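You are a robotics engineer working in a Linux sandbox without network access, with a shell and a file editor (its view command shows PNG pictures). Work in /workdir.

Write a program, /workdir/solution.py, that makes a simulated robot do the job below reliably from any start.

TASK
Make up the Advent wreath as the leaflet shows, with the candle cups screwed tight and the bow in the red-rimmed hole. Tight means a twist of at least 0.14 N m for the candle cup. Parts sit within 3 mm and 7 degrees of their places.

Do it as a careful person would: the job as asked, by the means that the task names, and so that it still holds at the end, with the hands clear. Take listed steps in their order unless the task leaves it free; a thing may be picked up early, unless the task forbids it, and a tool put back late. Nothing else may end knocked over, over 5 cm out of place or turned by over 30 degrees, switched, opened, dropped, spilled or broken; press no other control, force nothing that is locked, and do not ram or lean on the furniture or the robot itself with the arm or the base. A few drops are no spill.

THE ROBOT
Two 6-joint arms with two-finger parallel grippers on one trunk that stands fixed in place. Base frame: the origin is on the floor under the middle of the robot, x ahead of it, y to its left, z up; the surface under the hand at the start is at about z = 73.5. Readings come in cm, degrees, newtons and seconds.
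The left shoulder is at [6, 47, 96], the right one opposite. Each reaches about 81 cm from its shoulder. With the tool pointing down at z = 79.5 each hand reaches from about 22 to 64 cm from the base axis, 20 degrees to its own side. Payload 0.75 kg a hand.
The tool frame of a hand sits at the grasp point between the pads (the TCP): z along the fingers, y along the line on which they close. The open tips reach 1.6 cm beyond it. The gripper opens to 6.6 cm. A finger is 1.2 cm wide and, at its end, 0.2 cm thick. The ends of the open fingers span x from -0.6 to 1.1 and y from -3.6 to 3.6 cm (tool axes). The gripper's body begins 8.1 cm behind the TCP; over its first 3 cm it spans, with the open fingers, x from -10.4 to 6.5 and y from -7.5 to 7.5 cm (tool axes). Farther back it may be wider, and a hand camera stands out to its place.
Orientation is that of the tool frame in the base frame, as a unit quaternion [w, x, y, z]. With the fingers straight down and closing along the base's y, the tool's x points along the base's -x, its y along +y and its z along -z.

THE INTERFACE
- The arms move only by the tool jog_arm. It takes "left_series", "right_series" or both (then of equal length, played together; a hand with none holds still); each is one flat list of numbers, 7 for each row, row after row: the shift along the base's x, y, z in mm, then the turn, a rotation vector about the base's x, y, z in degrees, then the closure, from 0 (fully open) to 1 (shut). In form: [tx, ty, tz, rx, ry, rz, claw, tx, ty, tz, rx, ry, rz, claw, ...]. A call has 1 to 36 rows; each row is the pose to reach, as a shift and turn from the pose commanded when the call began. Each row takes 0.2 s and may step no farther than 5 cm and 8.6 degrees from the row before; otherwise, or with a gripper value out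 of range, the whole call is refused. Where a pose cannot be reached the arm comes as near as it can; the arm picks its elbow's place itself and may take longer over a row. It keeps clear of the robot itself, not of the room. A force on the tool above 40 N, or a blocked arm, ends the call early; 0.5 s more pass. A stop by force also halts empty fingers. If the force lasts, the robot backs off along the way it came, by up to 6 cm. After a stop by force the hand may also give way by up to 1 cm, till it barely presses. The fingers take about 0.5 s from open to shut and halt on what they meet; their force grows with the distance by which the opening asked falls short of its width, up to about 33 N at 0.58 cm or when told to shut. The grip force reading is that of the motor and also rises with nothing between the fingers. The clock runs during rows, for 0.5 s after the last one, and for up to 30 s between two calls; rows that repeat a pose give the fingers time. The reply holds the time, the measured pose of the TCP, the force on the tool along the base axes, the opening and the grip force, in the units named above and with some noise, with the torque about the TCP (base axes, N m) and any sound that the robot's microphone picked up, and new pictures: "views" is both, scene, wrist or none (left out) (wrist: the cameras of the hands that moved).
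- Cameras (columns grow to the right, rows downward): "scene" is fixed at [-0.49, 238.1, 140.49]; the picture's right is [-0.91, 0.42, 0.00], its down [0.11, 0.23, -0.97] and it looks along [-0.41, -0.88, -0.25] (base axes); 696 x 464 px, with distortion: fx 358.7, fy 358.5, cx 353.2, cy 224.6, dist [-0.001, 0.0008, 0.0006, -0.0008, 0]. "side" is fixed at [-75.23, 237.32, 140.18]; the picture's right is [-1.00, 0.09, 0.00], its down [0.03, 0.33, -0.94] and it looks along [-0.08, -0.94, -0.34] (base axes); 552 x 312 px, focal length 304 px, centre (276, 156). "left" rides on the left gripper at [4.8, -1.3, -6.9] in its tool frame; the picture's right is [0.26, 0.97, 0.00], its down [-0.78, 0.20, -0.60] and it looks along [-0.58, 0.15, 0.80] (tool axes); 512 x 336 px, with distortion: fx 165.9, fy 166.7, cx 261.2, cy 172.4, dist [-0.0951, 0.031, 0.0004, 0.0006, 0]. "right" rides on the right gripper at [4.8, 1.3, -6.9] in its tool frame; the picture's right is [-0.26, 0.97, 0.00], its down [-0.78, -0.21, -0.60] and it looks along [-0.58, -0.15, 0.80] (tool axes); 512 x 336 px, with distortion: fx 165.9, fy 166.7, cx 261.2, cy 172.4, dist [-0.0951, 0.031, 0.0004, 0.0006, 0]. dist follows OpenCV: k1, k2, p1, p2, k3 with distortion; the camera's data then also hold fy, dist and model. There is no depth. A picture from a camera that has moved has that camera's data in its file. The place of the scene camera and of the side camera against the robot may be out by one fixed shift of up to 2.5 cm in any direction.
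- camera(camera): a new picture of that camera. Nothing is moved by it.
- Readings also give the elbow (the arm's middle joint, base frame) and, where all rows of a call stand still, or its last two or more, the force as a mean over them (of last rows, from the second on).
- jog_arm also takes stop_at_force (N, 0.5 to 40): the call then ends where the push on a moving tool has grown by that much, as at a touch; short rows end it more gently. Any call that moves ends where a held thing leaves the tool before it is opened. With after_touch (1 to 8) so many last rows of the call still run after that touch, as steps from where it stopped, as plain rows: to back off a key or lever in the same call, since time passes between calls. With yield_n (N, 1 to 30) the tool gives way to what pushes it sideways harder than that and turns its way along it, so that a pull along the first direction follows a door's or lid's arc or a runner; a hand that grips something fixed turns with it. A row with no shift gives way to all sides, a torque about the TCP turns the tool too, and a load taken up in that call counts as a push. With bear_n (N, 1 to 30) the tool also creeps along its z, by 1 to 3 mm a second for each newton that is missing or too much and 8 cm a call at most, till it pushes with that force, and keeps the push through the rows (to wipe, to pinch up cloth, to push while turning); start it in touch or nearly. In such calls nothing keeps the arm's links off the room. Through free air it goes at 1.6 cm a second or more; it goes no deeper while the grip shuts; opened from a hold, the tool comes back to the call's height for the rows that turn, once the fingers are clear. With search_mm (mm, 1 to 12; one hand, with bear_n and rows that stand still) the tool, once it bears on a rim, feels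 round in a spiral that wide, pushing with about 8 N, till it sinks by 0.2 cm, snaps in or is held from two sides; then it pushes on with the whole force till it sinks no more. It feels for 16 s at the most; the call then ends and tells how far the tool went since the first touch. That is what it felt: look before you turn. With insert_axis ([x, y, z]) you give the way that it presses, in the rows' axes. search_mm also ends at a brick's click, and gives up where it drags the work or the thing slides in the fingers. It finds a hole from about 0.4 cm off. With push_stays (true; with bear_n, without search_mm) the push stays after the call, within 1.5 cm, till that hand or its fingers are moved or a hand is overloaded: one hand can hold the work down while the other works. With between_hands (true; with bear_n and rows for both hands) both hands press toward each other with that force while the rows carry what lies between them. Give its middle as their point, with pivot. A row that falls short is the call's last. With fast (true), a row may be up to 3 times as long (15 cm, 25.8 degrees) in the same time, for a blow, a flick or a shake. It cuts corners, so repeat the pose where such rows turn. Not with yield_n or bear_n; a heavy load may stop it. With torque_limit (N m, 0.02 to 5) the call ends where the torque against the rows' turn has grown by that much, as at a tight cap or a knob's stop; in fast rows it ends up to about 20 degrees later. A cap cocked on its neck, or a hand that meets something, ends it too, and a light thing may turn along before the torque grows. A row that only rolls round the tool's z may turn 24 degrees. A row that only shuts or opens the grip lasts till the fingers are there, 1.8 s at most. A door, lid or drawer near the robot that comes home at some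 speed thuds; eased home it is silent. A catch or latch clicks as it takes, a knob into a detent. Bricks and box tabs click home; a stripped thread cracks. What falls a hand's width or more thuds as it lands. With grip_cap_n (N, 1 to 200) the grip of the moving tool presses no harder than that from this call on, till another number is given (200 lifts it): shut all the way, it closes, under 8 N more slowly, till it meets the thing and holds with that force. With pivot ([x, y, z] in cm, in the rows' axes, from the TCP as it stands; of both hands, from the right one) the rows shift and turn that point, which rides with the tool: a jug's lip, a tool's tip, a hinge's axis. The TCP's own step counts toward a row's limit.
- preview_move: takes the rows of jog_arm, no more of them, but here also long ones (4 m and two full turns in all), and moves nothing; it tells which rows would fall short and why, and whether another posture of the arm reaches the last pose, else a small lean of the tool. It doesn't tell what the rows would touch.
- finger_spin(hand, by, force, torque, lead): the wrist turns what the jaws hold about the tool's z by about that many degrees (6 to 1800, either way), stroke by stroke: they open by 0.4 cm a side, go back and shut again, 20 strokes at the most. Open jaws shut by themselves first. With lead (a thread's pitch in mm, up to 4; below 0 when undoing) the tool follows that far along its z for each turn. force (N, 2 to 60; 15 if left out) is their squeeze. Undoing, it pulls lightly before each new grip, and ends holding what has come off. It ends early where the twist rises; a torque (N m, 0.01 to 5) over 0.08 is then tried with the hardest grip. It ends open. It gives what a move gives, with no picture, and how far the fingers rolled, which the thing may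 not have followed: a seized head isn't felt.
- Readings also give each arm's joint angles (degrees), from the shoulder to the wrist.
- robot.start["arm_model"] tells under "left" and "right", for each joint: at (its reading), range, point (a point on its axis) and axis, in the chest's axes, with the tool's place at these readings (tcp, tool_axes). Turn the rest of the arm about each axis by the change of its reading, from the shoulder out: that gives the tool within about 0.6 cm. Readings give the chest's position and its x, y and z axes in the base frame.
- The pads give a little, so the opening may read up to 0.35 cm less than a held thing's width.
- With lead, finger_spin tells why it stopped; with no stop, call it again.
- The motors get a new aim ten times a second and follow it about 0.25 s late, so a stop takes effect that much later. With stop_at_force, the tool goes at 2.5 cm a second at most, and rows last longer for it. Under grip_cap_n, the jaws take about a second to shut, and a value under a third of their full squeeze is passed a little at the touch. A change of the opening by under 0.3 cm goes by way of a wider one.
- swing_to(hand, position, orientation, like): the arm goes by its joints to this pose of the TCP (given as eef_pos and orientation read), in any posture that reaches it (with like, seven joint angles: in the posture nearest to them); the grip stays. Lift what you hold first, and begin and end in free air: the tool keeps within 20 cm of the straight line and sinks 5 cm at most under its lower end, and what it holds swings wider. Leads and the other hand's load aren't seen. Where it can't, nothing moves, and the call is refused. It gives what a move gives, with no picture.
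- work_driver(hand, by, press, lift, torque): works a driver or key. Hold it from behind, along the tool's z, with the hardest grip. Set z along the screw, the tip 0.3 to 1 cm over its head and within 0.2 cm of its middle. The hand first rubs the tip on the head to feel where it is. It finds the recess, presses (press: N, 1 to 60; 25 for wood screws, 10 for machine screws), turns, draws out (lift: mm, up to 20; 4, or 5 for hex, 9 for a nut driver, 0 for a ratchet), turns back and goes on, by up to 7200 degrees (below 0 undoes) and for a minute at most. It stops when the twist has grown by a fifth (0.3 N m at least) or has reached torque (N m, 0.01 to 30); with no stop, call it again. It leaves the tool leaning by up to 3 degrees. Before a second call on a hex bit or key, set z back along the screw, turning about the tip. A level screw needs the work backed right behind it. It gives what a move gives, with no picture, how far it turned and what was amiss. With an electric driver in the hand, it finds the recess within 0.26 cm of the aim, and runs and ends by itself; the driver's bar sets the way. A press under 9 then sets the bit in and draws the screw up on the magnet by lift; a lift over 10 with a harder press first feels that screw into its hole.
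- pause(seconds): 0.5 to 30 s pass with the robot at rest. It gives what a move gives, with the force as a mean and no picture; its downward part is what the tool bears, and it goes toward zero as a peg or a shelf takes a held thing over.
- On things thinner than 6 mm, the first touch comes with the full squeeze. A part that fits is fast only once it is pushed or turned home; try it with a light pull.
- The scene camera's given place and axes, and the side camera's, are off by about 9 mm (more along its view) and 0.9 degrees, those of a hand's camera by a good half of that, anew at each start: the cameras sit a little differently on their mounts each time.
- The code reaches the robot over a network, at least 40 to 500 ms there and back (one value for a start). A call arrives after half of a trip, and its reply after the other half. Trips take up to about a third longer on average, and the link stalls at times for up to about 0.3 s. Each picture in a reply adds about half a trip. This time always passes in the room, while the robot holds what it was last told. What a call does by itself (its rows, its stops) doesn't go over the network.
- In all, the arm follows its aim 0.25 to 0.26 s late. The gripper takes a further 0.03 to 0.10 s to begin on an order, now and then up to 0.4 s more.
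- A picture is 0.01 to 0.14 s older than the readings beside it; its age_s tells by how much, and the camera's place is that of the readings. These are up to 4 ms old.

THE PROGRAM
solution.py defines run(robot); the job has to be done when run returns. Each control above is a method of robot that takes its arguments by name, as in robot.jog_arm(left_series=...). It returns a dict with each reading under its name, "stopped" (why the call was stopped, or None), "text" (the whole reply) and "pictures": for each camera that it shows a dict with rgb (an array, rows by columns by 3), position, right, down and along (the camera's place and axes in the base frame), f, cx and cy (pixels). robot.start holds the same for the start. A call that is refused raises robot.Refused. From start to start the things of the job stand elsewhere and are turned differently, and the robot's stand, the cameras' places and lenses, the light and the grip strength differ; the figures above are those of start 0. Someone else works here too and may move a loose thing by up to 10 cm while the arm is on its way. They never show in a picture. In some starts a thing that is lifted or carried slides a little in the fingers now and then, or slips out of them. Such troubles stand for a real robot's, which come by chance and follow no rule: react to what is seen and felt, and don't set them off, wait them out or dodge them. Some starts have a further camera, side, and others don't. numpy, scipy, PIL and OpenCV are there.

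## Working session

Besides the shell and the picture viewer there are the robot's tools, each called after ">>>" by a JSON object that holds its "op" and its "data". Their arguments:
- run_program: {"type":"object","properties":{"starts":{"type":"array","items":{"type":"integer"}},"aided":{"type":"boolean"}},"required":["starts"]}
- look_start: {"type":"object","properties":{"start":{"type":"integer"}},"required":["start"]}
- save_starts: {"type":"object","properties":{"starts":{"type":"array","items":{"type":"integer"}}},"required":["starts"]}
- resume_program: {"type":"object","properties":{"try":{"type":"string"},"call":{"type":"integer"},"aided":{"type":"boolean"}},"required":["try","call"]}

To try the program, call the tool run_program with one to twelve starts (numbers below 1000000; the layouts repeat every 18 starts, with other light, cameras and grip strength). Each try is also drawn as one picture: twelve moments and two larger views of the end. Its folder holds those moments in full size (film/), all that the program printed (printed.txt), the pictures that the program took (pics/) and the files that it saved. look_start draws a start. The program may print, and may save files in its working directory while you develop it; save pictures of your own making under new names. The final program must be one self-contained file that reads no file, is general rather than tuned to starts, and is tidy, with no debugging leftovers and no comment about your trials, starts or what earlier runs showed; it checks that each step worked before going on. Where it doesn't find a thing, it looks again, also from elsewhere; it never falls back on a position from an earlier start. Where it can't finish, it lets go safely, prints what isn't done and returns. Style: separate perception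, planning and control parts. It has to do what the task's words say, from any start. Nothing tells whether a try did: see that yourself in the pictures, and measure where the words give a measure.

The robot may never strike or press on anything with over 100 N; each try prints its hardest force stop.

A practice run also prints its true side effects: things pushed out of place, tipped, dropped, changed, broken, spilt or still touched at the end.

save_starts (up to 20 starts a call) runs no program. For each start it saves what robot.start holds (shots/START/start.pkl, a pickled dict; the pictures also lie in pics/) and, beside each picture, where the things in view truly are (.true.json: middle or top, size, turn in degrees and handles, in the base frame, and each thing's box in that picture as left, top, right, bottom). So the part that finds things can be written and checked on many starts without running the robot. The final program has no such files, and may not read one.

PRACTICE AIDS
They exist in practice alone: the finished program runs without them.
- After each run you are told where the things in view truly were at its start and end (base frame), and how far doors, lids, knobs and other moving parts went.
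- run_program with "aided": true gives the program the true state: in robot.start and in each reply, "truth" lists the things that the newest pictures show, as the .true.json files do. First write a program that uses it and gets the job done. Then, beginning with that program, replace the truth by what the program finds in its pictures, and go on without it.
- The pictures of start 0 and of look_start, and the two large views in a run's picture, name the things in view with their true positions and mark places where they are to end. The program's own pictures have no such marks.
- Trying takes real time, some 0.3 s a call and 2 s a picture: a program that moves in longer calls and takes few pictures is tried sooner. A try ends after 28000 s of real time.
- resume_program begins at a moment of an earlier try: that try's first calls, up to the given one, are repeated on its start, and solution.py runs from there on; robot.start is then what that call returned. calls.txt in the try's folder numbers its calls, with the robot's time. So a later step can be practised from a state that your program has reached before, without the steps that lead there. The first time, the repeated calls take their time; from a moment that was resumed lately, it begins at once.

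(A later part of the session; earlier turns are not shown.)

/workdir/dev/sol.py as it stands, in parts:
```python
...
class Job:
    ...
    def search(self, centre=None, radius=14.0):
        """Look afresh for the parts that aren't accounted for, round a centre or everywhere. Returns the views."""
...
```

View /workdir/runs/026_start46/film.png

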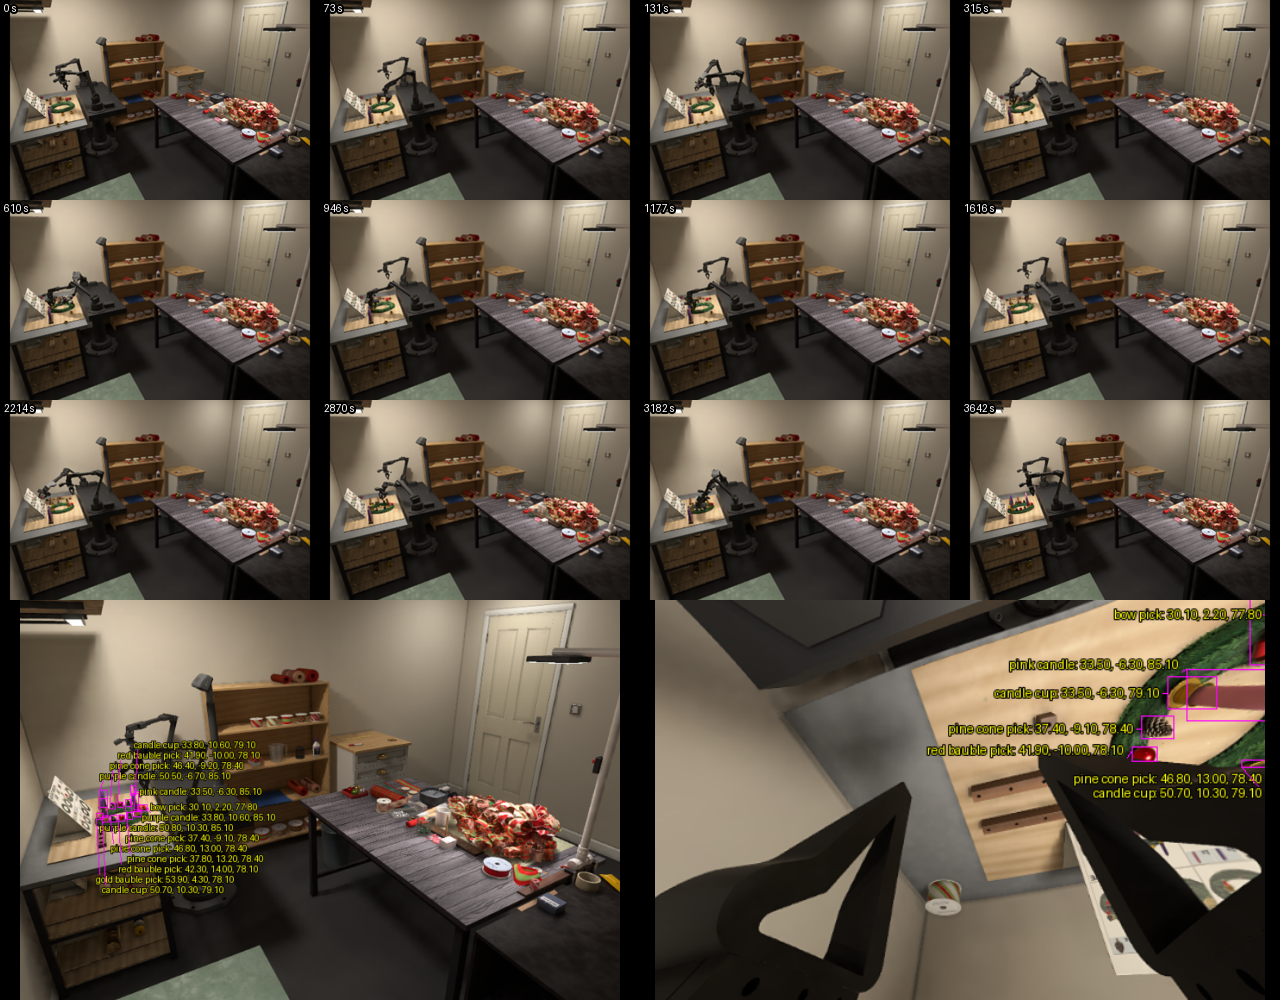

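```bash
cd /workdir; cat dev/lg.sh; W=175 bash dev/lg.sh 026_start46 255 720 "travel|TIME|lower|scan|rival|dry|site|recheck" | cut -c1-175 | head -190
```

```text
#!/bin/bash
# lg.sh run from to [extra-exclude]
awk -v a=$2 -v b=$3 '{n=substr($1,2)+0} n>=a&&n<=b' /workdir/runs/$1/dev.log | grep -vE "${4:-travel|  back |  scan |TIME|  dry |  lower |  site }" | sed -E 's/ +/ /g; s/\[ /[/g; s/ \]/]/g; s/the commanded pose is now the measured one//; s/\(the readings are from after the stop[^)]*\)//' | cut -c1-${W:-190}
[256] turned 12 622 True twist 0.08 excess -0.03 [0.01 0.07 -0.01] [0.01 0.06 -0.02] 2.55 [50.2 9.12 79.79] 
[257] turned 110 732 True twist 0.10 excess -0.00 [0.01 0.06 -0.02] [-0.07 -0.04 -0.06] 2.54 [50.2 9.12 79.79] 
[259] back True [-0.1 -0.02 -0.03] [11.2 -13.2 -3.6] 
[261] turned 11 744 True twist 0.11 excess 0.00 [-0.08 -0. -0.02] [-0.09 0.01 -0.04] 2.56 [50.17 9.15 79.79] 
[262] turned 110 854 True twist 0.10 excess -0.01 [-0.09 0.01 -0.04] [0.01 0.04 -0.08] 2.54 [50.17 9.15 79.79] 
[264] back True [0.06 -0.03 -0.05] [11.2 -12.5 -3.1] 
[266] turned 11 865 True twist 0.13 excess 0.03 [0.05 0.02 -0.04] [0.05 0.02 -0.04] 2.56 [50.15 9.14 79.79] 
[267] turned 110 976 True twist 0.15 excess 0.04 [0.05 0.02 -0.04] [-0. -0.03 -0.08] 2.56 [50.15 9.14 79.79] 
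[269] back True [-0.05 -0.01 -0.] [11.1 -13.3 -3.9] 
[271] turned 11 987 True twist 0.15 excess 0.04 [-0.16 0.1 0.02] [-0.15 0.1 -0.01] 2.54 [50.15 9.15 79.79] 
[272] turned 109 1097 True twist 0.28 excess 0.17 [-0.15 0.1 -0.01] [-0.13 -0.03 -0.08] 2.58 [50.15 9.15 79.79] 
[274] back True [0.05 0.06 0.08] [11.4 -11.9 -3.1] 
[276] turned 3 1100 True twist 0.27 excess 0.16 [0.02 0.09 0.09] [0.1 0.1 0.08] 2.63 [50.06 9.16 79.79] 
[277] turned 3 1104 True twist 0.19 excess 0.08 [0.1 0.1 0.08] [0.13 0.1 0.07] 2.63 [50.06 9.16 79.79] 
[278] turned 3 1107 True twist 0.20 excess 0.09 [0.13 0.1 0.07] [0.13 0.1 0.06] 2.61 [50.06 9.16 79.79] 
[279] turned 3 1111 True twist 0.13 excess 0.03 [0.13 0.1 0.06] [0.13 0.09 0.04] 2.57 [50.06 9.16 79.79] 
[280] turned 3 1114 True twist 0.18 excess 0.07 [0.13 0.09 0.04] [0.16 0.09 0.05] 2.57 [50.06 9.16 79.79] 
[280] crept 0.06 27 0.11 
[282] back True [-0.04 0.03 -0.04] [11.5 -11.8 -4.3] 
[284] turned 11 1126 True twist 0.16 excess 0.05 [-0.07 0.06 -0.04] [0.1 0.09 -0.07] 2.62 [50.06 9.16 79.79] 
[285] turned 110 1236 True twist 0.28 excess 0.18 [0.1 0.09 -0.07] [-0.03 -0.02 -0.15] 2.62 [50.06 9.16 79.79] 
[287] back True [0.02 0.06 -0.07] [11.9 -12.7 -3.5] 
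[289] turned 3 1240 True twist 0.24 excess 0.13 [-0. 0.04 -0.08] [0.04 0.04 -0.08] 2.65 [50.06 9.2 79.79] 
[290] turned 3 1244 True twist 0.18 excess 0.07 [0.04 0.04 -0.08] [0.07 0.06 -0.07] 2.65 [50.06 9.2 79.79] 
[291] turned 3 1248 True twist 0.16 excess 0.05 [0.07 0.06 -0.07] [0.05 0.12 -0.08] 2.64 [50.06 9.2 79.79] 
[292] turned 4 1252 True twist 0.08 excess -0.03 [0.05 0.12 -0.08] [0.11 0.11 -0.08] 2.56 [50.06 9.2 79.79] 
[292] crept 0.03 30 0.11 
[294] back True [0.06 0.05 0.01] [12. -12.5 -3.] 
[296] turned 11 1263 True twist 0.16 excess 0.05 [0.08 0.1 0.03] [0.12 0.08 0.03] 2.58 [50.06 9.2 79.79] 
[297] !! stopped in row 4 (left hand): the torque grew by the amount asked;  
[297] turned 12 1275 False twist -0.09 excess -0.20 [0.12 0.08 0.03] [0.12 0.11 0.01] 2.54 [50.06 9.2 79.79] 
[298] turned 2 1278 True twist 0.34 excess 0.23 [0.12 0.11 0.01] [0.04 0.13 -0.03] 2.61 [50.06 9.2 79.79] 
[299] turned 2 1281 True twist 0.32 excess 0.21 [0.04 0.13 -0.03] [0.06 0.12 -0.03] 2.62 [50.06 9.2 79.79] 
[300] turned 2 1283 True twist 0.25 excess 0.14 [0.06 0.12 -0.03] [0.01 0.13 -0.02] 2.58 [50.06 9.2 79.79] 
[301] turned 2 1286 True twist 0.27 excess 0.16 [0.01 0.13 -0.02] [0.04 0.11 -0.02] 2.63 [50.06 9.2 79.79] 
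[302] turned 3 1289 True twist 0.17 excess 0.06 [0.04 0.11 -0.02] [0.04 0.1 -0.03] 2.63 [50.06 9.2 79.79] 
[303] turned 2 1292 True twist 0.14 excess 0.03 [0.04 0.1 -0.03] [0.06 0.1 -0.02] 2.61 [50.06 9.2 79.79] 
[304] turned 3 1295 True twist 0.07 excess -0.04 [0.06 0.1 -0.02] [0.03 0.09 -0.02] 2.58 [50.06 9.2 79.79] 
[304] crept 0.02 32 0.11 
[306] back True [-0.19 -0.45 0.47] [11. -11.9 -2.8] 
[307] back True [-0.08 0.03 0.14] [7.5 -9.6 -3.3] 
[309] turned 11 1306 True twist 0.17 excess 0.06 [-0.06 0.14 0.14] [0.13 0.15 0.11] 2.61 [50.06 9.2 79.79] 
[310] turned 110 1417 True twist 0.28 excess 0.18 [0.13 0.15 0.11] [-0.21 -0.36 -0.06] 2.61 [50.06 9.2 79.79] 
[312] back True [0.06 0.02 0.02] [11.1 -12.4 -2.9] 
[314] turned 3 1420 True twist 0.22 excess 0.11 [0.05 0.08 0.04] [0.13 0.1 0.04] 2.63 [49.95 9.21 79.79] 
[315] turned 3 1423 True twist 0.21 excess 0.10 [0.13 0.1 0.04] [0.08 0.08 0.03] 2.63 [49.95 9.21 79.79] 
[316] turned 3 1427 True twist 0.13 excess 0.02 [0.08 0.08 0.03] [0.1 0.09 0.01] 2.60 [49.95 9.21 79.79] 
[317] turned 3 1430 True twist 0.19 excess 0.08 [0.1 0.09 0.01] [0.05 0.09 -0.01] 2.57 [49.95 9.21 79.79] 
[317] crept 0.07 35 0.11 
[319] back True [0.04 -0.03 0.07] [9.7 -10.2 -3.7] 
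[321] turned 11 1442 True twist 0.15 excess 0.04 [0.02 0.03 0.08] [0.14 0.05 0.07] 2.59 [49.95 9.21 79.79] 
[322] turned 109 1552 True twist 0.29 excess 0.18 [0.14 0.05 0.07] [0.03 -0.02 -0.08] 2.59 [49.95 9.21 79.79] 
[324] back True [-0.1 -0.11 -0.07] [11.1 -12.9 -4.5] 
[326] turned 3 1555 True twist 0.26 excess 0.15 [-0.17 -0.06 -0.07] [-0.11 -0.04 -0.08] 2.64 [49.99 9.23 79.79] 
[327] turned 3 1559 True twist 0.22 excess 0.11 [-0.11 -0.04 -0.08] [-0.05 0. -0.09] 2.64 [49.99 9.23 79.79] 
[328] turned 3 1563 True twist 0.18 excess 0.07 [-0.05 0. -0.09] [0. 0.01 -0.1] 2.59 [49.99 9.23 79.79] 
[329] turned 3 1567 True twist 0.12 excess 0.01 [0. 0.01 -0.1] [0.04 0.02 -0.09] 2.54 [49.99 9.23 79.79] 
[330] turned 3 1571 True twist 0.23 excess 0.12 [0.04 0.02 -0.09] [-0.01 0.02 -0.1] 2.55 [49.99 9.23 79.79] 
[330] crept 0.07 38 0.11 
[332] back True [-0.04 -0.03 0.1] [11.9 -12.7 -4.3] 
[334] turned 11 1582 True twist 0.16 excess 0.05 [-0.05 -0.02 0.1] [0.17 0.02 0.08] 2.62 [49.99 9.23 79.79] 
[335] turned 109 1692 True twist 0.26 excess 0.15 [0.17 0.02 0.08] [0.07 0.14 -0.1] 2.62 [49.99 9.23 79.79] 
[337] back True [0.06 0.02 0.01] [11.2 -12.2 -3.4] 
[339] turned 3 1696 True twist 0.26 excess 0.15 [0.11 0.05 0.02] [0.08 0.03 0.02] 2.61 [50.07 9.29 79.79] 
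[340] turned 3 1699 True twist 0.22 excess 0.11 [0.08 0.03 0.02] [0.11 0.04 0.] 2.61 [50.07 9.29 79.79] 
[341] turned 3 1703 True twist 0.18 excess 0.07 [0.11 0.04 0.] [0.07 0.02 -0.01] 2.61 [50.07 9.29 79.79] 
[342] turned 3 1707 True twist 0.13 excess 0.02 [0.07 0.02 -0.01] [0.02 -0. -0.02] 2.57 [50.07 9.29 79.79] 
[343] turned 3 1710 True twist 0.22 excess 0.11 [0.02 -0. -0.02] [-0.04 -0. -0.03] 2.56 [50.07 9.29 79.79] 
[343] crept 0.07 41 0.11 
[343] TROUBLE the cup won't get tight 
[345] STEP 5 cup 
[347] inspect cup [49.92 9.34 79.83] [-0.53 0.45 0.01] 0 0.98 #14
[347] move left 0.30 0.15 [0.12 0. 0.75] [0. 0. -1.] None 
[348] pregrasp [0.05 0.03 0.01] 0.84 #15
[350] at [-0.03 -0.15 0.] [0.1 -1.5 2.9] 
[351] gap 2.57 21.20 
[351] span (np.int64(-95), np.float64(27.0)) lean 0.41 [-0.04 -0.16 -0.04] [40.68 58.28 43.63 -0.32 78.35 115.76] 
[353] back True [-0.03 0.08 -0.37] [1.3 -2.2 1.7] 
[354] back True [-0.21 0.22 -0.54] [-11.2 10.3 0.7] 
[355] back True [0.14 -0.08 0.22] [2. -2.9 2.8] 
[356] back True [0.04 0.05 -0.04] [-1.2 2.2 3.3] 
[358] turned 12 1723 True twist 0.09 excess -0.03 [-0.02 0.01 -0.08] [-0.06 0.01 -0.06] 2.57 [50. 9.38 79.58] 
[359] turned 110 1833 True twist 0.08 excess -0.03 [-0.06 0.01 -0.06] [-0.35 -0.26 0.08] 1.06 [50. 9.38 79.58] 
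[361] back True [-1.19 -1.88 0.43] [-0.8 -5.9 6.1] 
[362] back True [0.88 1.4 -0.46] [-8.8 7.8 1.9] 
[363] back True [-0.01 -0.18 0.12] [-1.7 1.3 2.] 
[364] back True [0.23 0.21 0.1] [1.2 -1.4 2.4] 
[365] TROUBLE the fingers missed the cup 
[367] STEP 5 cup 
[369] inspect cup [50.35 11.12 79.71] [0.41 1.76 -0.11] 0 1.04 #16
[369] move left 0.00 0.15 [0.12 0. 0.75] [0. 0. -1.] None 
[370] pregrasp [0.01 -0.12 0.03] 0.85 #17
[372] at [0.04 -0. 0.08] [1.2 -1. 3.2] 
[373] gap 2.55 20.80 
[373] span (np.int64(-40), np.float64(82.0)) lean 0.17 [0.03 0.01 -0.] [39.14 55.57 49.14 -0. 75.46 -111.04] 
[375] back True [0.02 0.05 -0.15] [1.5 -2.2 2.3] 
[377] turned 11 1844 True twist 0.22 excess 0.11 [-0.02 0.13 -0.25] [-0.02 0.19 -0.25] 2.61 [50.33 11.03 79.46] 
[378] !! stopped in row 21 (left hand): the held thing left the tool;  
[378] turned 75 1920 False twist -0.08 excess -0.24 [-0.02 0.19 -0.25] [1.24 1.31 0.15] 0.00 [50.33 11.03 79.46] 
[379] turned 1 1921 True twist 0.10 excess -0.06 [1.04 1.35 0.15] [1.17 1.15 -0.11] 0.00 [50.53 10.99 79.46] 
[380] turned 1 1923 True twist 0.08 excess -0.09 [1.17 1.15 -0.11] [1.17 1.13 -0.11] 0.00 [50.53 10.99 79.46] 
[381] turned 1 1924 True twist 0.09 excess -0.08 [1.17 1.13 -0.11] [1.19 1.09 -0.11] 0.00 [50.53 10.99 79.46] 
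[382] turned 1 1926 True twist 0.16 excess -0.01 [1.19 1.09 -0.11] [1.22 1.09 -0.09] 0.00 [50.53 10.99 79.46] 
[382] crept -0.06 2 0.17 
[384] back True [0.32 0.06 -0.28] [8.6 -8.6 9.1] 
[385] back True [0.09 0.3 -0.26] [-4.4 4.1 4.6] 
[386] back True [-0.01 0.1 -0.27] [3.1 -2.7 5.] 
[387] back True [-0. 0.09 -0.25] [-1.7 1.6 2.7] 
[388] TROUBLE the fingers missed the cup 
[390] STEP 5 cup 
[392] inspect cup [49.59 11.45 79.77] [-0.73 0.35 -0.06] 0 1.02 #18
[392] move left 0.00 0.15 [0.12 0. 0.75] [0. 0. -1.] None 
[393] pregrasp [-0.05 -0.09 -0.03] 0.80 #19
[395] at [0.05 -0. 0.01] [1. -0.7 3.4] 
[396] gap 2.64 20.90 
[396] span (np.int64(-65), np.float64(57.0)) lean 0.19 [0.04 0.01 -0.14] [39.19 53.36 53.63 -0.12 72.85 54.56] 
[398] back True [0.06 0.13 -0.22] [-5.4 5.1 1.7] 
[399] back True [0.01 -0.06 0.17] [0.9 -0.6 3.1] 
[401] turned 11 1938 True twist 0.29 excess 0.15 [-0.03 -0.08 0.09] [-0.05 -0.11 0.03] 2.56 [49.56 11.36 79.52] 
[402] !! stopped in row 28 (left hand): the held thing left the tool;  
[402] turned 108 2046 False twist -0.13 excess -0.34 [-0.05 -0.11 0.03] [-0.03 0.89 -0.02] 0.00 [49.56 11.36 79.52] 
[404] back True [-1.05 -1.58 0.95] [0.7 -7.8 7.9] 
[405] back True [-0.56 -1.24 0.73] [-0.8 -8. 9.6] 
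[406] back True [0.8 1.14 -0.3] [-2.2 -1. 5.1] 
[407] back True [0.65 1.36 -0.32] [5.5 -4.1 7.1] 
[407] TROUBLE the fingers can't get round the cup 
[408] STEP 5 cup 
[410] inspect cup [50.89 11.61 79.72] [1.31 0.18 -0.1] 0 1.02 #20
[410] move left 0.50 0.15 [0.12 0. 0.75] [0. 0. -1.] None 
[411] pregrasp [-0.07 0.05 -0.02] 0.74 #21
[413] at [-0.11 0.13 -0.16] [-2.7 0.6 2.4] 
[414] gap 2.54 20.80 
[414] span (np.int64(-70), np.float64(52.0)) lean 0.54 [-0.02 0.14 -0.22] [38.25 54.96 50.74 -0.1 73.77 -51.94] 
[416] back True [0.03 0.05 -0.15] [0.5 -0.9 3.1] 
[418] turned 11 2058 True twist 0.17 excess 0.07 [-0.05 -0.03 -0.24] [-0.09 0.03 -0.23] 2.61 [50.85 11.69 79.47] 
[419] !! stopped in row 12 (left hand): the torque grew by the amount asked;  
[419] turned 44 2103 False twist -0.39 excess -0.52 [-0.09 0.03 -0.23] [0.19 0.7 -0.23] 2.42 [50.85 11.69 79.47] 
[420] turned 2 2105 True twist 0.17 excess 0.04 [0.19 0.7 -0.23] [0.24 0.74 -0.24] 2.36 [50.85 11.69 79.47] 
[421] turned 2 2107 True twist 0.12 excess -0.02 [0.24 0.74 -0.24] [0.26 0.76 -0.22] 2.33 [50.85 11.69 79.47] 
[422] turned 1 2109 True twist 0.23 excess 0.09 [0.26 0.76 -0.22] [0.3 0.8 -0.21] 2.26 [50.85 11.69 79.47] 
[423] turned 2 2111 True twist 0.14 excess 0.01 [0.3 0.8 -0.21] [0.33 0.85 -0.23] 2.27 [50.85 11.69 79.47] 
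[423] crept 0.03 2 0.13 
[425] back True [-0.21 0.26 -0.36] [-0.9 1.1 2.9] 
[426] back True [0.02 0.13 -0.07] [2.4 -1.7 1.7] 
[428] turned 11 2122 True twist 0.25 excess 0.12 [-0.08 -0.01 -0.14] [-0.19 0.22 -0.13] 2.54 [50.85 11.69 79.47] 
[429] turned 3 2126 True twist 0.30 excess 0.17 [-0.19 0.22 -0.13] [-0.16 0.26 -0.12] 2.51 [50.85 11.69 79.47] 
[430] turned 3 2129 True twist 0.30 excess 0.17 [-0.16 0.26 -0.12] [-0.1 0.27 -0.12] 2.50 [50.85 11.69 79.47] 
[431] turned 3 2132 True twist 0.19 excess 0.06 [-0.1 0.27 -0.12] [-0.04 0.27 -0.11] 2.50 [50.85 11.69 79.47] 
[432] turned 3 2136 True twist 0.38 excess 0.25 [-0.04 0.27 -0.11] [0.04 0.31 -0.14] 2.44 [50.85 11.69 79.47] 
[433] turned 3 2139 True twist 0.25 excess 0.12 [0.04 0.31 -0.14] [0.05 0.37 -0.11] 2.39 [50.85 11.69 79.47] 
[434] turned 3 2143 True twist 0.01 excess -0.12 [0.05 0.37 -0.11] [0.08 0.47 -0.14] 2.30 [50.85 11.69 79.47] 
[434] crept 0.08 3 0.13 
[436] back True [-0.03 0.06 -0.08] [0.2 1.5 2.4] 
[438] turned 11 2154 True twist 0.24 excess 0.12 [-0.09 -0.01 -0.1] [-0.14 0.25 -0.09] 2.35 [50.85 11.69 79.47] 
[439] turned 3 2158 True twist 0.19 excess 0.06 [-0.14 0.25 -0.09] [-0.12 0.36 -0.08] 2.33 [50.85 11.69 79.47] 
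[440] turned 2 2161 True twist 0.64 excess 0.51 [-0.12 0.36 -0.08] [-0.06 0.35 -0.09] 2.33 [50.85 11.69 79.47] 
[441] turned 3 2164 True twist 0.44 excess 0.31 [-0.06 0.35 -0.09] [0.1 0.36 -0.09] 2.32 [50.85 11.69 79.47] 
[441] crept 0.31 4 0.12 
[443] back True [0.12 -0.09 0.09] [1.3 -2.2 2.9] 
[445] turned 4 2168 True twist 0.23 excess 0.11 [0.09 -0.14 0.05] [0.11 -0.09 0.05] 2.45 [50.85 11.69 79.47] 
[446] turned 4 2172 True twist 0.12 excess -0.00 [0.11 -0.09 0.05] [0.06 0.01 0.04] 2.40 [50.85 11.69 79.47] 
[447] turned 3 2175 True twist 0.19 excess 0.07 [0.06 0.01 0.04] [0.05 0.13 0.04] 2.37 [50.85 11.69 79.47] 
[448] turned 3 2179 True twist 0.13 excess 0.01 [0.05 0.13 0.04] [0.04 0.24 0.04] 2.33 [50.85 11.69 79.47] 
[448] crept 0.03 5 0.12 
[450] back True [-0.22 0.18 -0.35] [-11.2 8.7 2.2] 
[451] back True [0.06 0. 0.08] [2. -1.1 2.1] 
[453] turned 11 2191 True twist 0.09 excess -0.02 [0.01 -0.04 0.06] [-0.02 0.24 0.06] 2.29 [50.85 11.69 79.47] 
[454] !! stopped in row 3 (left hand): the torque grew by the amount asked;  
[454] turned 4 2195 False twist -0.09 excess -0.19 [-0.02 0.24 0.06] [-0.08 0.42 0.05] 2.19 [50.85 11.69 79.47] 
[455] turned 2 2198 True twist 0.19 excess 0.09 [-0.08 0.42 0.05] [-0.06 0.5 0.05] 2.13 [50.85 11.69 79.47] 
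[456] turned 2 2201 True twist 0.33 excess 0.23 [-0.06 0.5 0.05] [-0.04 0.58 0.02] 2.06 [50.85 11.69 79.47] 
[457] turned 2 2204 True twist 0.19 excess 0.09 [-0.04 0.58 0.02] [0.03 0.66 0.02] 1.95 [50.85 11.69 79.47] 
[458] turned 2 2206 True twist 0.25 excess 0.15 [0.03 0.66 0.02] [0.09 0.77 0.01] 1.88 [50.85 11.69 79.47] 
[459] turned 2 2209 True twist 0.23 excess 0.13 [0.09 0.77 0.01] [0.11 0.81 0.03] 1.85 [50.85 11.69 79.47] 
[460] turned 2 2211 True twist 0.30 excess 0.20 [0.11 0.81 0.03] [0.17 0.85 0.04] 1.80 [50.85 11.69 79.47] 
[461] turned 2 2214 True twist 0.37 excess 0.27 [0.17 0.85 0.04] [0.24 0.9 0.02] 1.80 [50.85 11.69 79.47] 
[461] crept 0.20 7 0.10 
[463] back True [-0.09 -0.08 -0.6] [-7.2 6.6 2.3] 
[464] back True [0.1 0.01 0.16] [-2.1 1. 3.5] 
[466] turned 3 2218 True twist 0.15 excess 0.05 [0. -0.06 0.07] [0. 0.07 0.05] 2.31 [50.85 11.69 79.47] 
[467] turned 3 2221 True twist 0.17 excess 0.07 [0. 0.07 0.05] [-0.01 0.15 0.05] 2.25 [50.85 11.69 79.47] 
[468] turned 3 2225 True twist 0.21 excess 0.10 [-0.01 0.15 0.05] [-0.02 0.25 0.03] 2.21 [50.85 11.69 79.47] 
[469] turned 3 2228 True twist 0.30 excess 0.19 [-0.02 0.25 0.03] [-0.02 0.32 0.03] 2.18 [50.85 11.69 79.47] 
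[470] turned 3 2231 True twist 0.12 excess 0.01 [-0.02 0.32 0.03] [0.03 0.41 0.03] 2.15 [50.85 11.69 79.47] 
[471] turned 3 2235 True twist 0.22 excess 0.11 [0.03 0.41 0.03] [0.08 0.49 0.04] 2.04 [50.85 11.69 79.47] 
[472] turned 3 2238 True twist 0.17 excess 0.06 [0.08 0.49 0.04] [0.14 0.58 0.02] 1.97 [50.85 11.69 79.47] 
[473] turned 3 2242 True twist 0.19 excess 0.09 [0.14 0.58 0.02] [0.2 0.66 0.04] 1.87 [50.85 11.69 79.47] 
[473] crept 0.09 8 0.10 
[475] back True [0.02 -0.02 -0.22] [3.4 -3.2 1.8] 
[476] back True [0.04 0.08 0.18] [1.5 -2.4 2.5] 
```

```bash
cd /workdir; cat > dev/cr.py <<'E'
"""per cup: grasp force, turned, creep twists and gaps"""
import re,sys,glob
for d in sorted(glob.glob('runs/%s_*/dev.log'%sys.argv[1])):
    out=[];cur=None
    for l in open(d):
        w=l.replace('[',' [ ').replace(']',' ] ').split()
        if 'STEP' in l:
            if 'cup' not in l: break
            site=w[4]
        elif ' gap ' in l: force=w[-1]
        elif ' span ' in l: cur=[d[9:16],site,'F',force,'|']; out.append(cur); ex=[]
        elif ' turned ' in l and cur is not None:
            m=re.search(r'turned (-?\d+) (-?\d+) (\w+) twist (\S+) excess (\S+) .*\] (\S+) \[',l); ex.append((int(m[1]),int(m[2]),m[3],float(m[5]),float(m[6])))
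        elif ' crept ' in l:
            k=[e for e in ex if e[0]<7 or e is None]; big=[e for e in ex if e[0]>=7][-1:]
            cur.append('%s%d:'%('(%s%.2f)'%('' if big[0][2]=='True' else 'x',big[0][3]) if big else '',ex[-1][1])+','.join('%d'%round(100*e[3]) for e in k[-10:])+' g%.2f'%(max(e[4] for e in ex[-6:])-min(e[4] for e in ex[-6:]))+' |'); ex=[]
        elif 'TROUBLE' in l and cur is not None: cur.append('T:'+l.split('TROUBLE')[1].strip()[:30]); cur=None
    for c in out: print(' '.join(c)[:330])
E
python3 dev/cr.py 026
```

```text
start29 8 F 32.90 | (0.18)1108:21,27,25 g0.05 | 1121:7,12,30,44 g0.02 | T:stopped in row 10 (left hand):
start29 5 F 32.70 | (0.23)1108:21,26,31 g0.10 | 1121:1,19,36,39 g0.06 |
start29 12 F 33.10 | (0.18)1108:25,31,34 g0.02 | 1118:4,22,38 g0.00 |
start29 1 F 32.80 | (x-0.39)1089:35,41 g0.02 | 1099:28,20,16 g0.01 |
start31 8 F 25.90 | (0.23)1106:26,22,26 g0.03 | 1120:9,12,29,37 g0.02 |
start31 5 F 25.80 | T:the fingers missed the cup
start31 5 F 27.30 | (0.24)1123:25,12,12,11,2,22,31,29 g0.10 | 1148:18,21,13,10,7,16,41 g0.06 |
start31 12 F 26.00 | (0.22)1121:26,24,24 g0.01 | 1149:24,21,14,9,4,17,34,30 g0.08 |
start31 1 F 26.20 | (x-0.24)1099:29,22,20 g0.07 | 1109:29,24,20 g0.01 |
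start32 8 F 33.20 | (0.28)1102:30,41 g0.03 | 1108:27,37 g0.03 |
start32 5 F 33.00 | (x-0.37)1102:31,24,23 g0.11 | 1109:32,30 g0.01 | T:the cup has moved
start32 12 F 33.20 | (0.26)1108:20,20,28 g0.03 | 1122:5,20,17,36 g0.02 | T:the cup is no longer there
start32 1 F 32.90 | (0.20)1104:27,25,21 g0.03 | 1115:11,20,30 g0.03 |
start33 8 F 33.70 | (0.27)1105:23,44,42 g0.04 | 1112:27,37 g0.01 |
start33 5 F 33.10 | (0.25)1104:43,44 g0.02 | 1110:43,47 g0.00 |
start33 12 F 33.00 | (0.14)1076:24,25,20 g0.02 | 1090:10,20,22,43 g0.02 |
start33 1 F 33.50 | (0.15)1106:15,21,25 g0.02 | 1119:16,13,25,30 g0.08 |
start34 8 F 33.10 | (x-0.32)1084:43,37 g0.03 | 1101:15,11,13,16,34 g0.05 | T:the cup is no longer there
start34 5 F 33.00 | (0.23)1072:17,22,13,10,1,5 g0.09 | (0.19)1102:5,2,15,41,37 g0.06 | 1112:29,22,28 g0.03 |
start34 12 F 33.70 | (0.12)380:-6,-2,6,2 g0.01 | (0.12)517:5,6,2,-1 g0.03 | (0.12)775:10,-3,1,6 g0.01 | (0.12)912:1,4,9,4 g0.01 | (0.13)1049:0,-2,1,3 g0.03 | (0.18)1076:4,-2,4,12 g0.00 | (0.19)1115:16,25,19,12,13,18,21,26 g0.07 | 1128:5,22,24,30 g0.01 |
start34 1 F 32.60 | (0.25)1107:22,19,33 g0.02 | 1121:7,12,31,41 g0.05 |
start35 8 F 27.50 | (0.26)1101:36,34 g0.07 | 1108:31,37 g0.03 |
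start35 5 F 27.00 | (x-0.41)1101:34,27 g0.03 | 1108:33,27 g0.01 |
start35 12 F 26.80 | T:the fingers can't get round th
start35 12 F 26.30 | (0.19)1105:22,41,42 g0.07 | 1111:27,38 g0.01 |
start35 1 F 26.80 | T:the fingers can't get round th
start35 1 F 26.70 | (x-0.32)1092:36,33 g0.05 | 1102:27,26,18 g0.03 |
start36 8 F 31.10 | (0.27)1102:28,42 g0.07 | 1108:27,35 g0.01 |
start36 5 F 31.10 | T:the fingers missed the cup
start36 5 F 30.60 | (0.13)381:5,2,1,0 g0.01 | (0.11)654:8,8,7,11,1 g0.00 | (x-0.23)1078:38,31 g0.06 | 1089:27,22,13 g0.00 |
start36 12 F 30.60 | (0.33)1100:28,39 g0.11 | 1107:30,33 g0.03 |
start36 1 F 31.30 | (0.12)624:5,2,-1,-1 g0.05 | (x-0.17)1086:34,29 g0.02 | 1100:4,11,19,29,38 g0.05 |
start36 1 F 31.50 | (x-0.43)1169:13,-2,13,20,31 g0.26 | 1195:25,18,11,9,9,25,34 g0.08 |
start38 8 F 33.20 | T:the fingers can't get round th
start38 8 F 33.40 | T:the fingers can't get round th
start38 8 F 32.60 | (0.41)1114:42,40 g0.02 | 1124:25,36,48 g0.01 |
start38 5 F 32.50 | (0.25)1103:27,41 g0.06 | 1110:29,43 g0.01 | T:the fingers missed the cup
start38 12 F 33.30 | T:the fingers missed the cup
start38 12 F 32.30 | (x-0.25)1093:35,35 g0.03 | 1116:24,24,9,8,18,26,41 g0.07 |
start38 1 F 32.50 | (x-0.44)1098:43,31 g0.03 | 1104:43,33 g0.06 |
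start38 1 F 33.20 | (0.31)1125:28,20,20 g0.05 | 1132:43,39 g0.05 |
start39 8 F 33.00 | (x-0.42)1087:29,22,24 g0.02 | 1114:24,20,15,7,7,17,32,44 g0.05 |
start39 5 F 33.10 | (x-0.41)1103:24,29,36 g0.06 | 1113:17,32,40 g0.07 | T:stopped in row 9 (left hand): 
start39 12 F 32.30 | T:the fingers missed the cup
start39 12 F 32.60 | (0.31)1103:22,33,44 g0.05 | 1113:13,35,52 g0.02 |
start39 1 F 32.60 | (x-0.37)1097:42,34 g0.05 | 1104:39,33 g0.04 |
start43 8 F 21.90 | (0.27)1260:14,14,13,5,6,13,31,27 g0.04 | 1271:11,24,25 g0.00 |
start43 5 F 22.40 | (0.27)1107:27,22,16 g0.08 | 1113:28,26 g0.02 |
start43 12 F 22.30 | (0.18)1067:16,7,3,-3 g0.05 | (0.22)1202:18,10,3,3,-4 g0.05 | (0.25)1333:15,4,5,4 g0.05 | (0.32)1469:14,11,5,2,0 g0.07 | (x-0.16)1603:15,21,0,1,12,12 g0.16 | T:the cup won't get tight
start43 12 F 21.60 | (0.22)1635:19,15,21,18,19,34 g0.14 | 1649:24,26,6,30 g0.00 |
start43 1 F 21.90 | (x-0.37)1091:20,23,24 g0.02 | 1102:28,26,21 g0.03 |
start45 8 F 24.00 | T:the fingers missed the cup
start45 8 F 24.20 | (0.23)1107:20,25,29 g0.03 | 1121:6,23,26,29 g0.05 | T:stopped in row 9 (left hand): 
start45 5 F 23.60 | (x-0.39)1104:27,21,18 g0.08 | 1135:22,19,16,16,8,3,22,32,29 g0.06 |
start45 12 F 24.20 | (x-0.41)1100:35,18,21 g0.08 | 1110:31,20,10 g0.01 |
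start45 1 F 23.70 | (0.26)1102:27,27 g0.10 | 1108:26,27 g0.03 |
start46 8 F 21.10 | (0.24)1120:24,18,15,13,6,9,-4 g0.04 | (0.16)1147:10,9,1,9 g0.08 | (0.17)1173:11,7,4,7 g0.05 | (0.16)1199:9,10,5,6 g0.05 | (0.12)1237:13,9,5,7,21,23,22 g0.02 | 1274:22,18,15,12,8,3,10,22,23,16 g0.07 |
start46 5 F 21.50 | (0.17)1114:16,8,9,3,7 g0.06 | (0.18)1252:13,7,5,-3 g0.09 | (x-0.20)1295:23,21,14,16,6,3,-4 g0.05 | (0.18)1430:11,10,2,8 g0.06 | (0.18)1571:15,11,7,1,12 g0.10 | (0.15)1710:15,11,7,2,11 g0.06 | T:the cup won't get tight
start46 5 F 21.20 | T:the fingers missed the cup
start46 5 F 20.80 | (x-0.24)1926:-6,-9,-8,-1 g2.61 | T:the fingers missed the cup
start46 5 F 20.90 | T:the fingers can't get round th
start46 5 F 20.80 | (x-0.52)2111:4,-2,9,1 g0.35 | (0.12)2143:17,17,6,25,12,-12 g0.21 | (0.12)2164:6,51,31 g0.03 | 2179:11,0,7,1 g0.12 | (-0.02)2214:-19,9,23,9,15,13,20,27 g0.26 | 2242:5,7,10,19,1,11,6,9 g0.34 | (0.16)2285:11,6,10,10,7,27,3,8,0,8 g0.50 | (x-0.27)2342:-1,4,4,2 g2.08 | T:the fingers missed the cup
start46 5 F 20.60 | (0.18)2605:13,16,6,-1,9 g0.07 | (0.16)2753:13,14,6,-1,21,35,11 g0.03 | 2779:14,10,8,2,15,27,26 g0.07 |
start46 12 F 20.70 | (0.28)1134:17,6,10,-7 g0.06 | (0.12)1376:19,16,7,5,0 g0.03 | (0.13)1408:10,0,10,19,29,18 g0.07 | 1430:17,13,11,6,3,8 g0.09 | (0.11)1570:1,1,14,30,28 g0.05 | 1593:13,20,10,7,4,11 g0.04 | T:the cup won't get tight
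start46 12 F 21.00 | (0.34)1740:32,22,6,1,7,21,33 g0.04 | 1749:26,40,35 g0.05 |
start46 1 F 21.30 | (0.28)1103:23,26,15 g0.06 | 1112:26,23,19 g0.07 |
```

```bash
cd /workdir; X="travel|TIME|lower|scan|rival|dry|site|recheck"; for a in "31 222 240" "35 243 262" "36 168 186" "38 78 97" "38 140 160" "39 278 295" "45 78 96"; do set -- $a; echo "== $1"; W=165 bash dev/lg.sh 026_start$1 $2 $3 "$X" | sed 's/the \(left\|right\) tool went since the first touch//' ; done
```

```text
== 31
[223] back True [-0.23 0.03 -0.18] [-8.1 7.2 1.4] 
[224] back True [0.15 0.01 0.12] [-1.8 0.6 2.4] 
[226] turned 12 499 True twist 0.14 excess 0.02 [-0.05 -0.09 0.05] [-0.07 -0.08 0.04] 2.52 [49.16 8.67 79.81] 
[227] turned 109 608 True twist 0.06 excess -0.06 [-0.07 -0.08 0.04] [-0.03 -0.01 0.05] 2.52 [49.16 8.67 79.81] 
[229] back True [0.01 -0.11 0.12] [0.9 -1.1 3.4] 
[231] turned 11 620 True twist 0.13 excess 0.01 [0.04 -0.05 0.09] [0.02 -0.06 0.1] 2.52 [49.15 8.64 79.81] 
[232] turned 109 730 True twist 0.13 excess 0.01 [0.02 -0.06 0.1] [-0.02 0. 0.06] 2.52 [49.15 8.64 79.81] 
[234] back True [0.05 0.07 -0.14] [2.4 -1.6 3.2] 
[235] TROUBLE the fingers missed the cup 
[237] STEP 5 cup 
[239] inspect cup [49.15 8.6 79.83] [-0.35 0.26 0.07] 0 1.01 #20
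[239] move left 0.30 0.15 [0.12 0. 0.75] [0. 0. -1.] None 
== 35
[245] held foot [0.05 0.05 0.03] tilt 0.70 q 0.67 offset [0. 0.01 0.09] #18
[247] touched [2.1 4.12 0.91] 
[248] landed [0.36 -0.08 -2.54] [0.7 -1.8 2.8] 
[249] felt [-0.53 -0.25 -4.35] : [-0.1, 0.21, -0.04] 
[251] span (np.int64(-70), np.float64(52.0)) lean 21.43 [-0.07 0.11 -0.05] [65.46 47.62 66.83 -1.64 44.18 5.78] 
[253] back True [0.19 0.61 -0.9] [3.5 -19.3 -2.8] 
[254] back True [0.35 0.68 -0.82] [2.8 -11.9 -4.5] 
[255] back True [0.42 0.69 -0.7] [5.1 -18.9 -4.2] 
[256] back True [0.29 0.52 -0.29] [6.3 -18. -4.5] 
[256] TROUBLE the fingers can't get round the cup 
[257] STEP 12 cup 
[261] inspect cup [31.66 -8.03 80.06] [-0.18 0.46 0.26] 0 1.00 #19
[261] move right 0.00 0.15 [0.12 0. 0.75] [0. 0. -1.] None 
[262] pregrasp [0. -0.02 0.] 0.76 #20
== 36
[168] held foot [0.04 -0.04 -0.12] tilt 0.60 q 0.74 offset [0.04 -0.05 -0.13] #13
[171] touched [1.59 5.27 0.56] 
[172] landed [0.73 -0.52 -0.29] [2.8 -2.2 6.1] 
[173] felt [-2.25 -0.73 -4.89] : [-0.18, 0.22, -0.08] 
[175] span (np.int64(-65), np.float64(57.0)) lean 20.20 [-0.08 0.08 0.16] [45.4 49.56 62.63 -1.12 47.69 2.85] 
[177] back True [-1. 0.09 -1.34] [11.8 -16.4 -3.3] 
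[178] back True [-0.69 0.49 -1.08] [12.3 -17.2 -3.8] 
[179] back True [-0.35 0.3 -0.76] [12.6 -17.3 -4.3] 
[180] back True [-0.06 0.11 -0.27] [12.4 -18.4 -3.3] 
[181] TROUBLE the fingers missed the cup 
[183] STEP 5 cup 
[186] inspect cup [49.55 3.35 80.05] [-0.16 0.12 0.21] 0 0.95 #14
[186] move left 4.80 0.15 [0.04 0. 0.76] [-0.31 0. -0.95] None 
== 38
[78] held foot [-0.09 0.19 0.] tilt 2.30 q 0.81 offset [0.04 0.06 -0.06] #8
[82] touched [-0.73 5.12 -0.1] 
[83] landed [0.37 0.73 -1.56] [1. 1.1 3.] 
[84] felt [-0.04 0.46 -5.72] : [-0.05, -0.03, -0.11] 
[86] span (np.int64(-35), np.float64(87.0)) lean 1.19 [-0.06 -0.24 -0.36] [41.29 55.51 49.73 0.14 73.53 116.84] 
[88] back True [0.02 -0.64 -0.15] [0.6 -0.2 2.3] 
[89] back True [-0.54 -0.35 -0.95] [5.9 4.5 0.7] 
[90] back True [-0.16 -0.09 -0.2] [1.1 1.4 1.5] 
[91] back True [-0.11 -0.22 -0.43] [7.9 7. 0.] 
[91] TROUBLE the fingers can't get round the cup 
[92] STEP 8 cup 
[95] inspect cup [49.17 -8.93 79.69] [0.06 -0.18 0.05] 0 0.89 #9
[95] move right 0.20 0.15 [0.12 0. 0.75] [0. 0. -1.] None 
[97] pregrasp [-0.07 0. 0.02] 0.93 #10
== 38
[140] turned 109 853 True twist 0.14 excess 0.01 [0. -0. -0.16] [0.04 -0. -0.17] 2.55 [49.18 -8.87 79.44] 
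[142] back True [0.03 -0.09 -0.04] [-0.1 -0.5 3.] 
[144] turned 11 865 True twist 0.16 excess 0.03 [0.01 -0.03 -0.05] [0.01 -0.06 -0.02] 2.52 [49.18 -8.87 79.44] 
[145] turned 109 975 True twist 0.13 excess 0.00 [0.01 -0.06 -0.02] [0.01 -0.07 -0.08] 2.52 [49.18 -8.87 79.44] 
[147] back True [-0.12 -0.07 -0.14] [-5.1 -5.1 1.8] 
[149] turned 11 987 True twist 0.13 excess -0.00 [-0.06 -0.01 -0.15] [-0.06 -0.01 -0.15] 2.53 [49.19 -8.9 79.44] 
[150] turned 109 1096 True twist 0.33 excess 0.20 [-0.06 -0.01 -0.15] [0.06 0.09 -0.18] 2.52 [49.19 -8.9 79.44] 
[152] back True [-0.02 0.27 -0.12] [4.6 3.2 2.4] 
[153] back True [0.16 -0.05 0.32] [-0.2 0.5 2.] 
[154] back True [-0.23 -0.25 -0.32] [-8.5 -7.6 2.] 
[155] back True [0.08 0.26 0.42] [2.1 0.9 2.7] 
[155] TROUBLE the fingers can't get round the cup 
[156] STEP 8 cup 
[159] inspect cup [49.24 -8.81 79.4] [0.01 0.03 -0.24] 0 0.99 #11
[159] move right 0.30 0.15 [0.12 0. 0.75] [0. 0. -1.] None 
[160] pregrasp [-0.02 -0.11 0.02] 0.84 #12
== 39
[278] held foot [-0.04 0.05 0.04] tilt 1.60 q 0.79 offset [-0.05 0. -0.03] #21
[280] touched [1.03 5.34 0.68] 
[281] landed [-0.28 -0.21 -2.94] [1.4 -2.4 1.8] 
[282] felt [-1.7 -0.43 -4.69] : [-0.05, 0.11, -0.05] 
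[284] span (np.int64(-65), np.float64(57.0)) lean 18.62 [0.08 -0.06 0.05] [64.51 49.38 62.76 0.02 49.28 2.34] 
[286] back True [0.94 0.51 -0.82] [3.9 -18.9 -2.9] 
[287] back True [1.18 0.7 -0.02] [5.4 -15.8 -0.1] 
[288] back True [0.19 0.4 -0.77] [6.1 -18.1 -4.5] 
[289] back True [0.04 0.18 -0.13] [5.6 -17.3 -3.9] 
[290] TROUBLE the fingers missed the cup 
[292] STEP 12 cup 
[295] inspect cup [32.25 -7.89 79.91] [-0.08 0.25 0.15] 0 1.00 #22
[295] move right 0.00 0.15 [0.12 0. 0.75] [0. 0. -1.] None 
== 45
[81] touched [0.01 5.69 1.35] 
[82] landed [0.21 0.19 -3.47] [-0.8 -0.5 5.7] 
[83] felt [2.19 -3.8 -6.34] : [-0.4, -0.32, -0.29] 
[85] span (np.int64(-30), np.float64(92.0)) lean 1.32 [-0.03 0.03 0.13] [41.59 54.72 49.78 -0.92 74.58 118.68] 
[87] back True [-1.03 0.1 -1.05] [0. -0.4 2.7] 
[88] back True [-0.89 0.22 -0.99] [1.6 0.8 2.1] 
[89] back True [-0.18 -0.34 -0.58] [2.8 1.9 2.3] 
[90] back True [0.02 -0.05 -0.11] [3. 1.3 2.1] 
[91] TROUBLE the fingers missed the cup 
[93] STEP 8 cup 
[95] inspect cup [48.93 -9.03 80.42] [-0.39 -0.21 0.54] 0 0.89 #9
[95] move right 0.10 0.15 [0.12 0. 0.75] [0. 0. -1.] None 
[96] pregrasp [0.03 -0.07 -0.03] 0.89 #10
```

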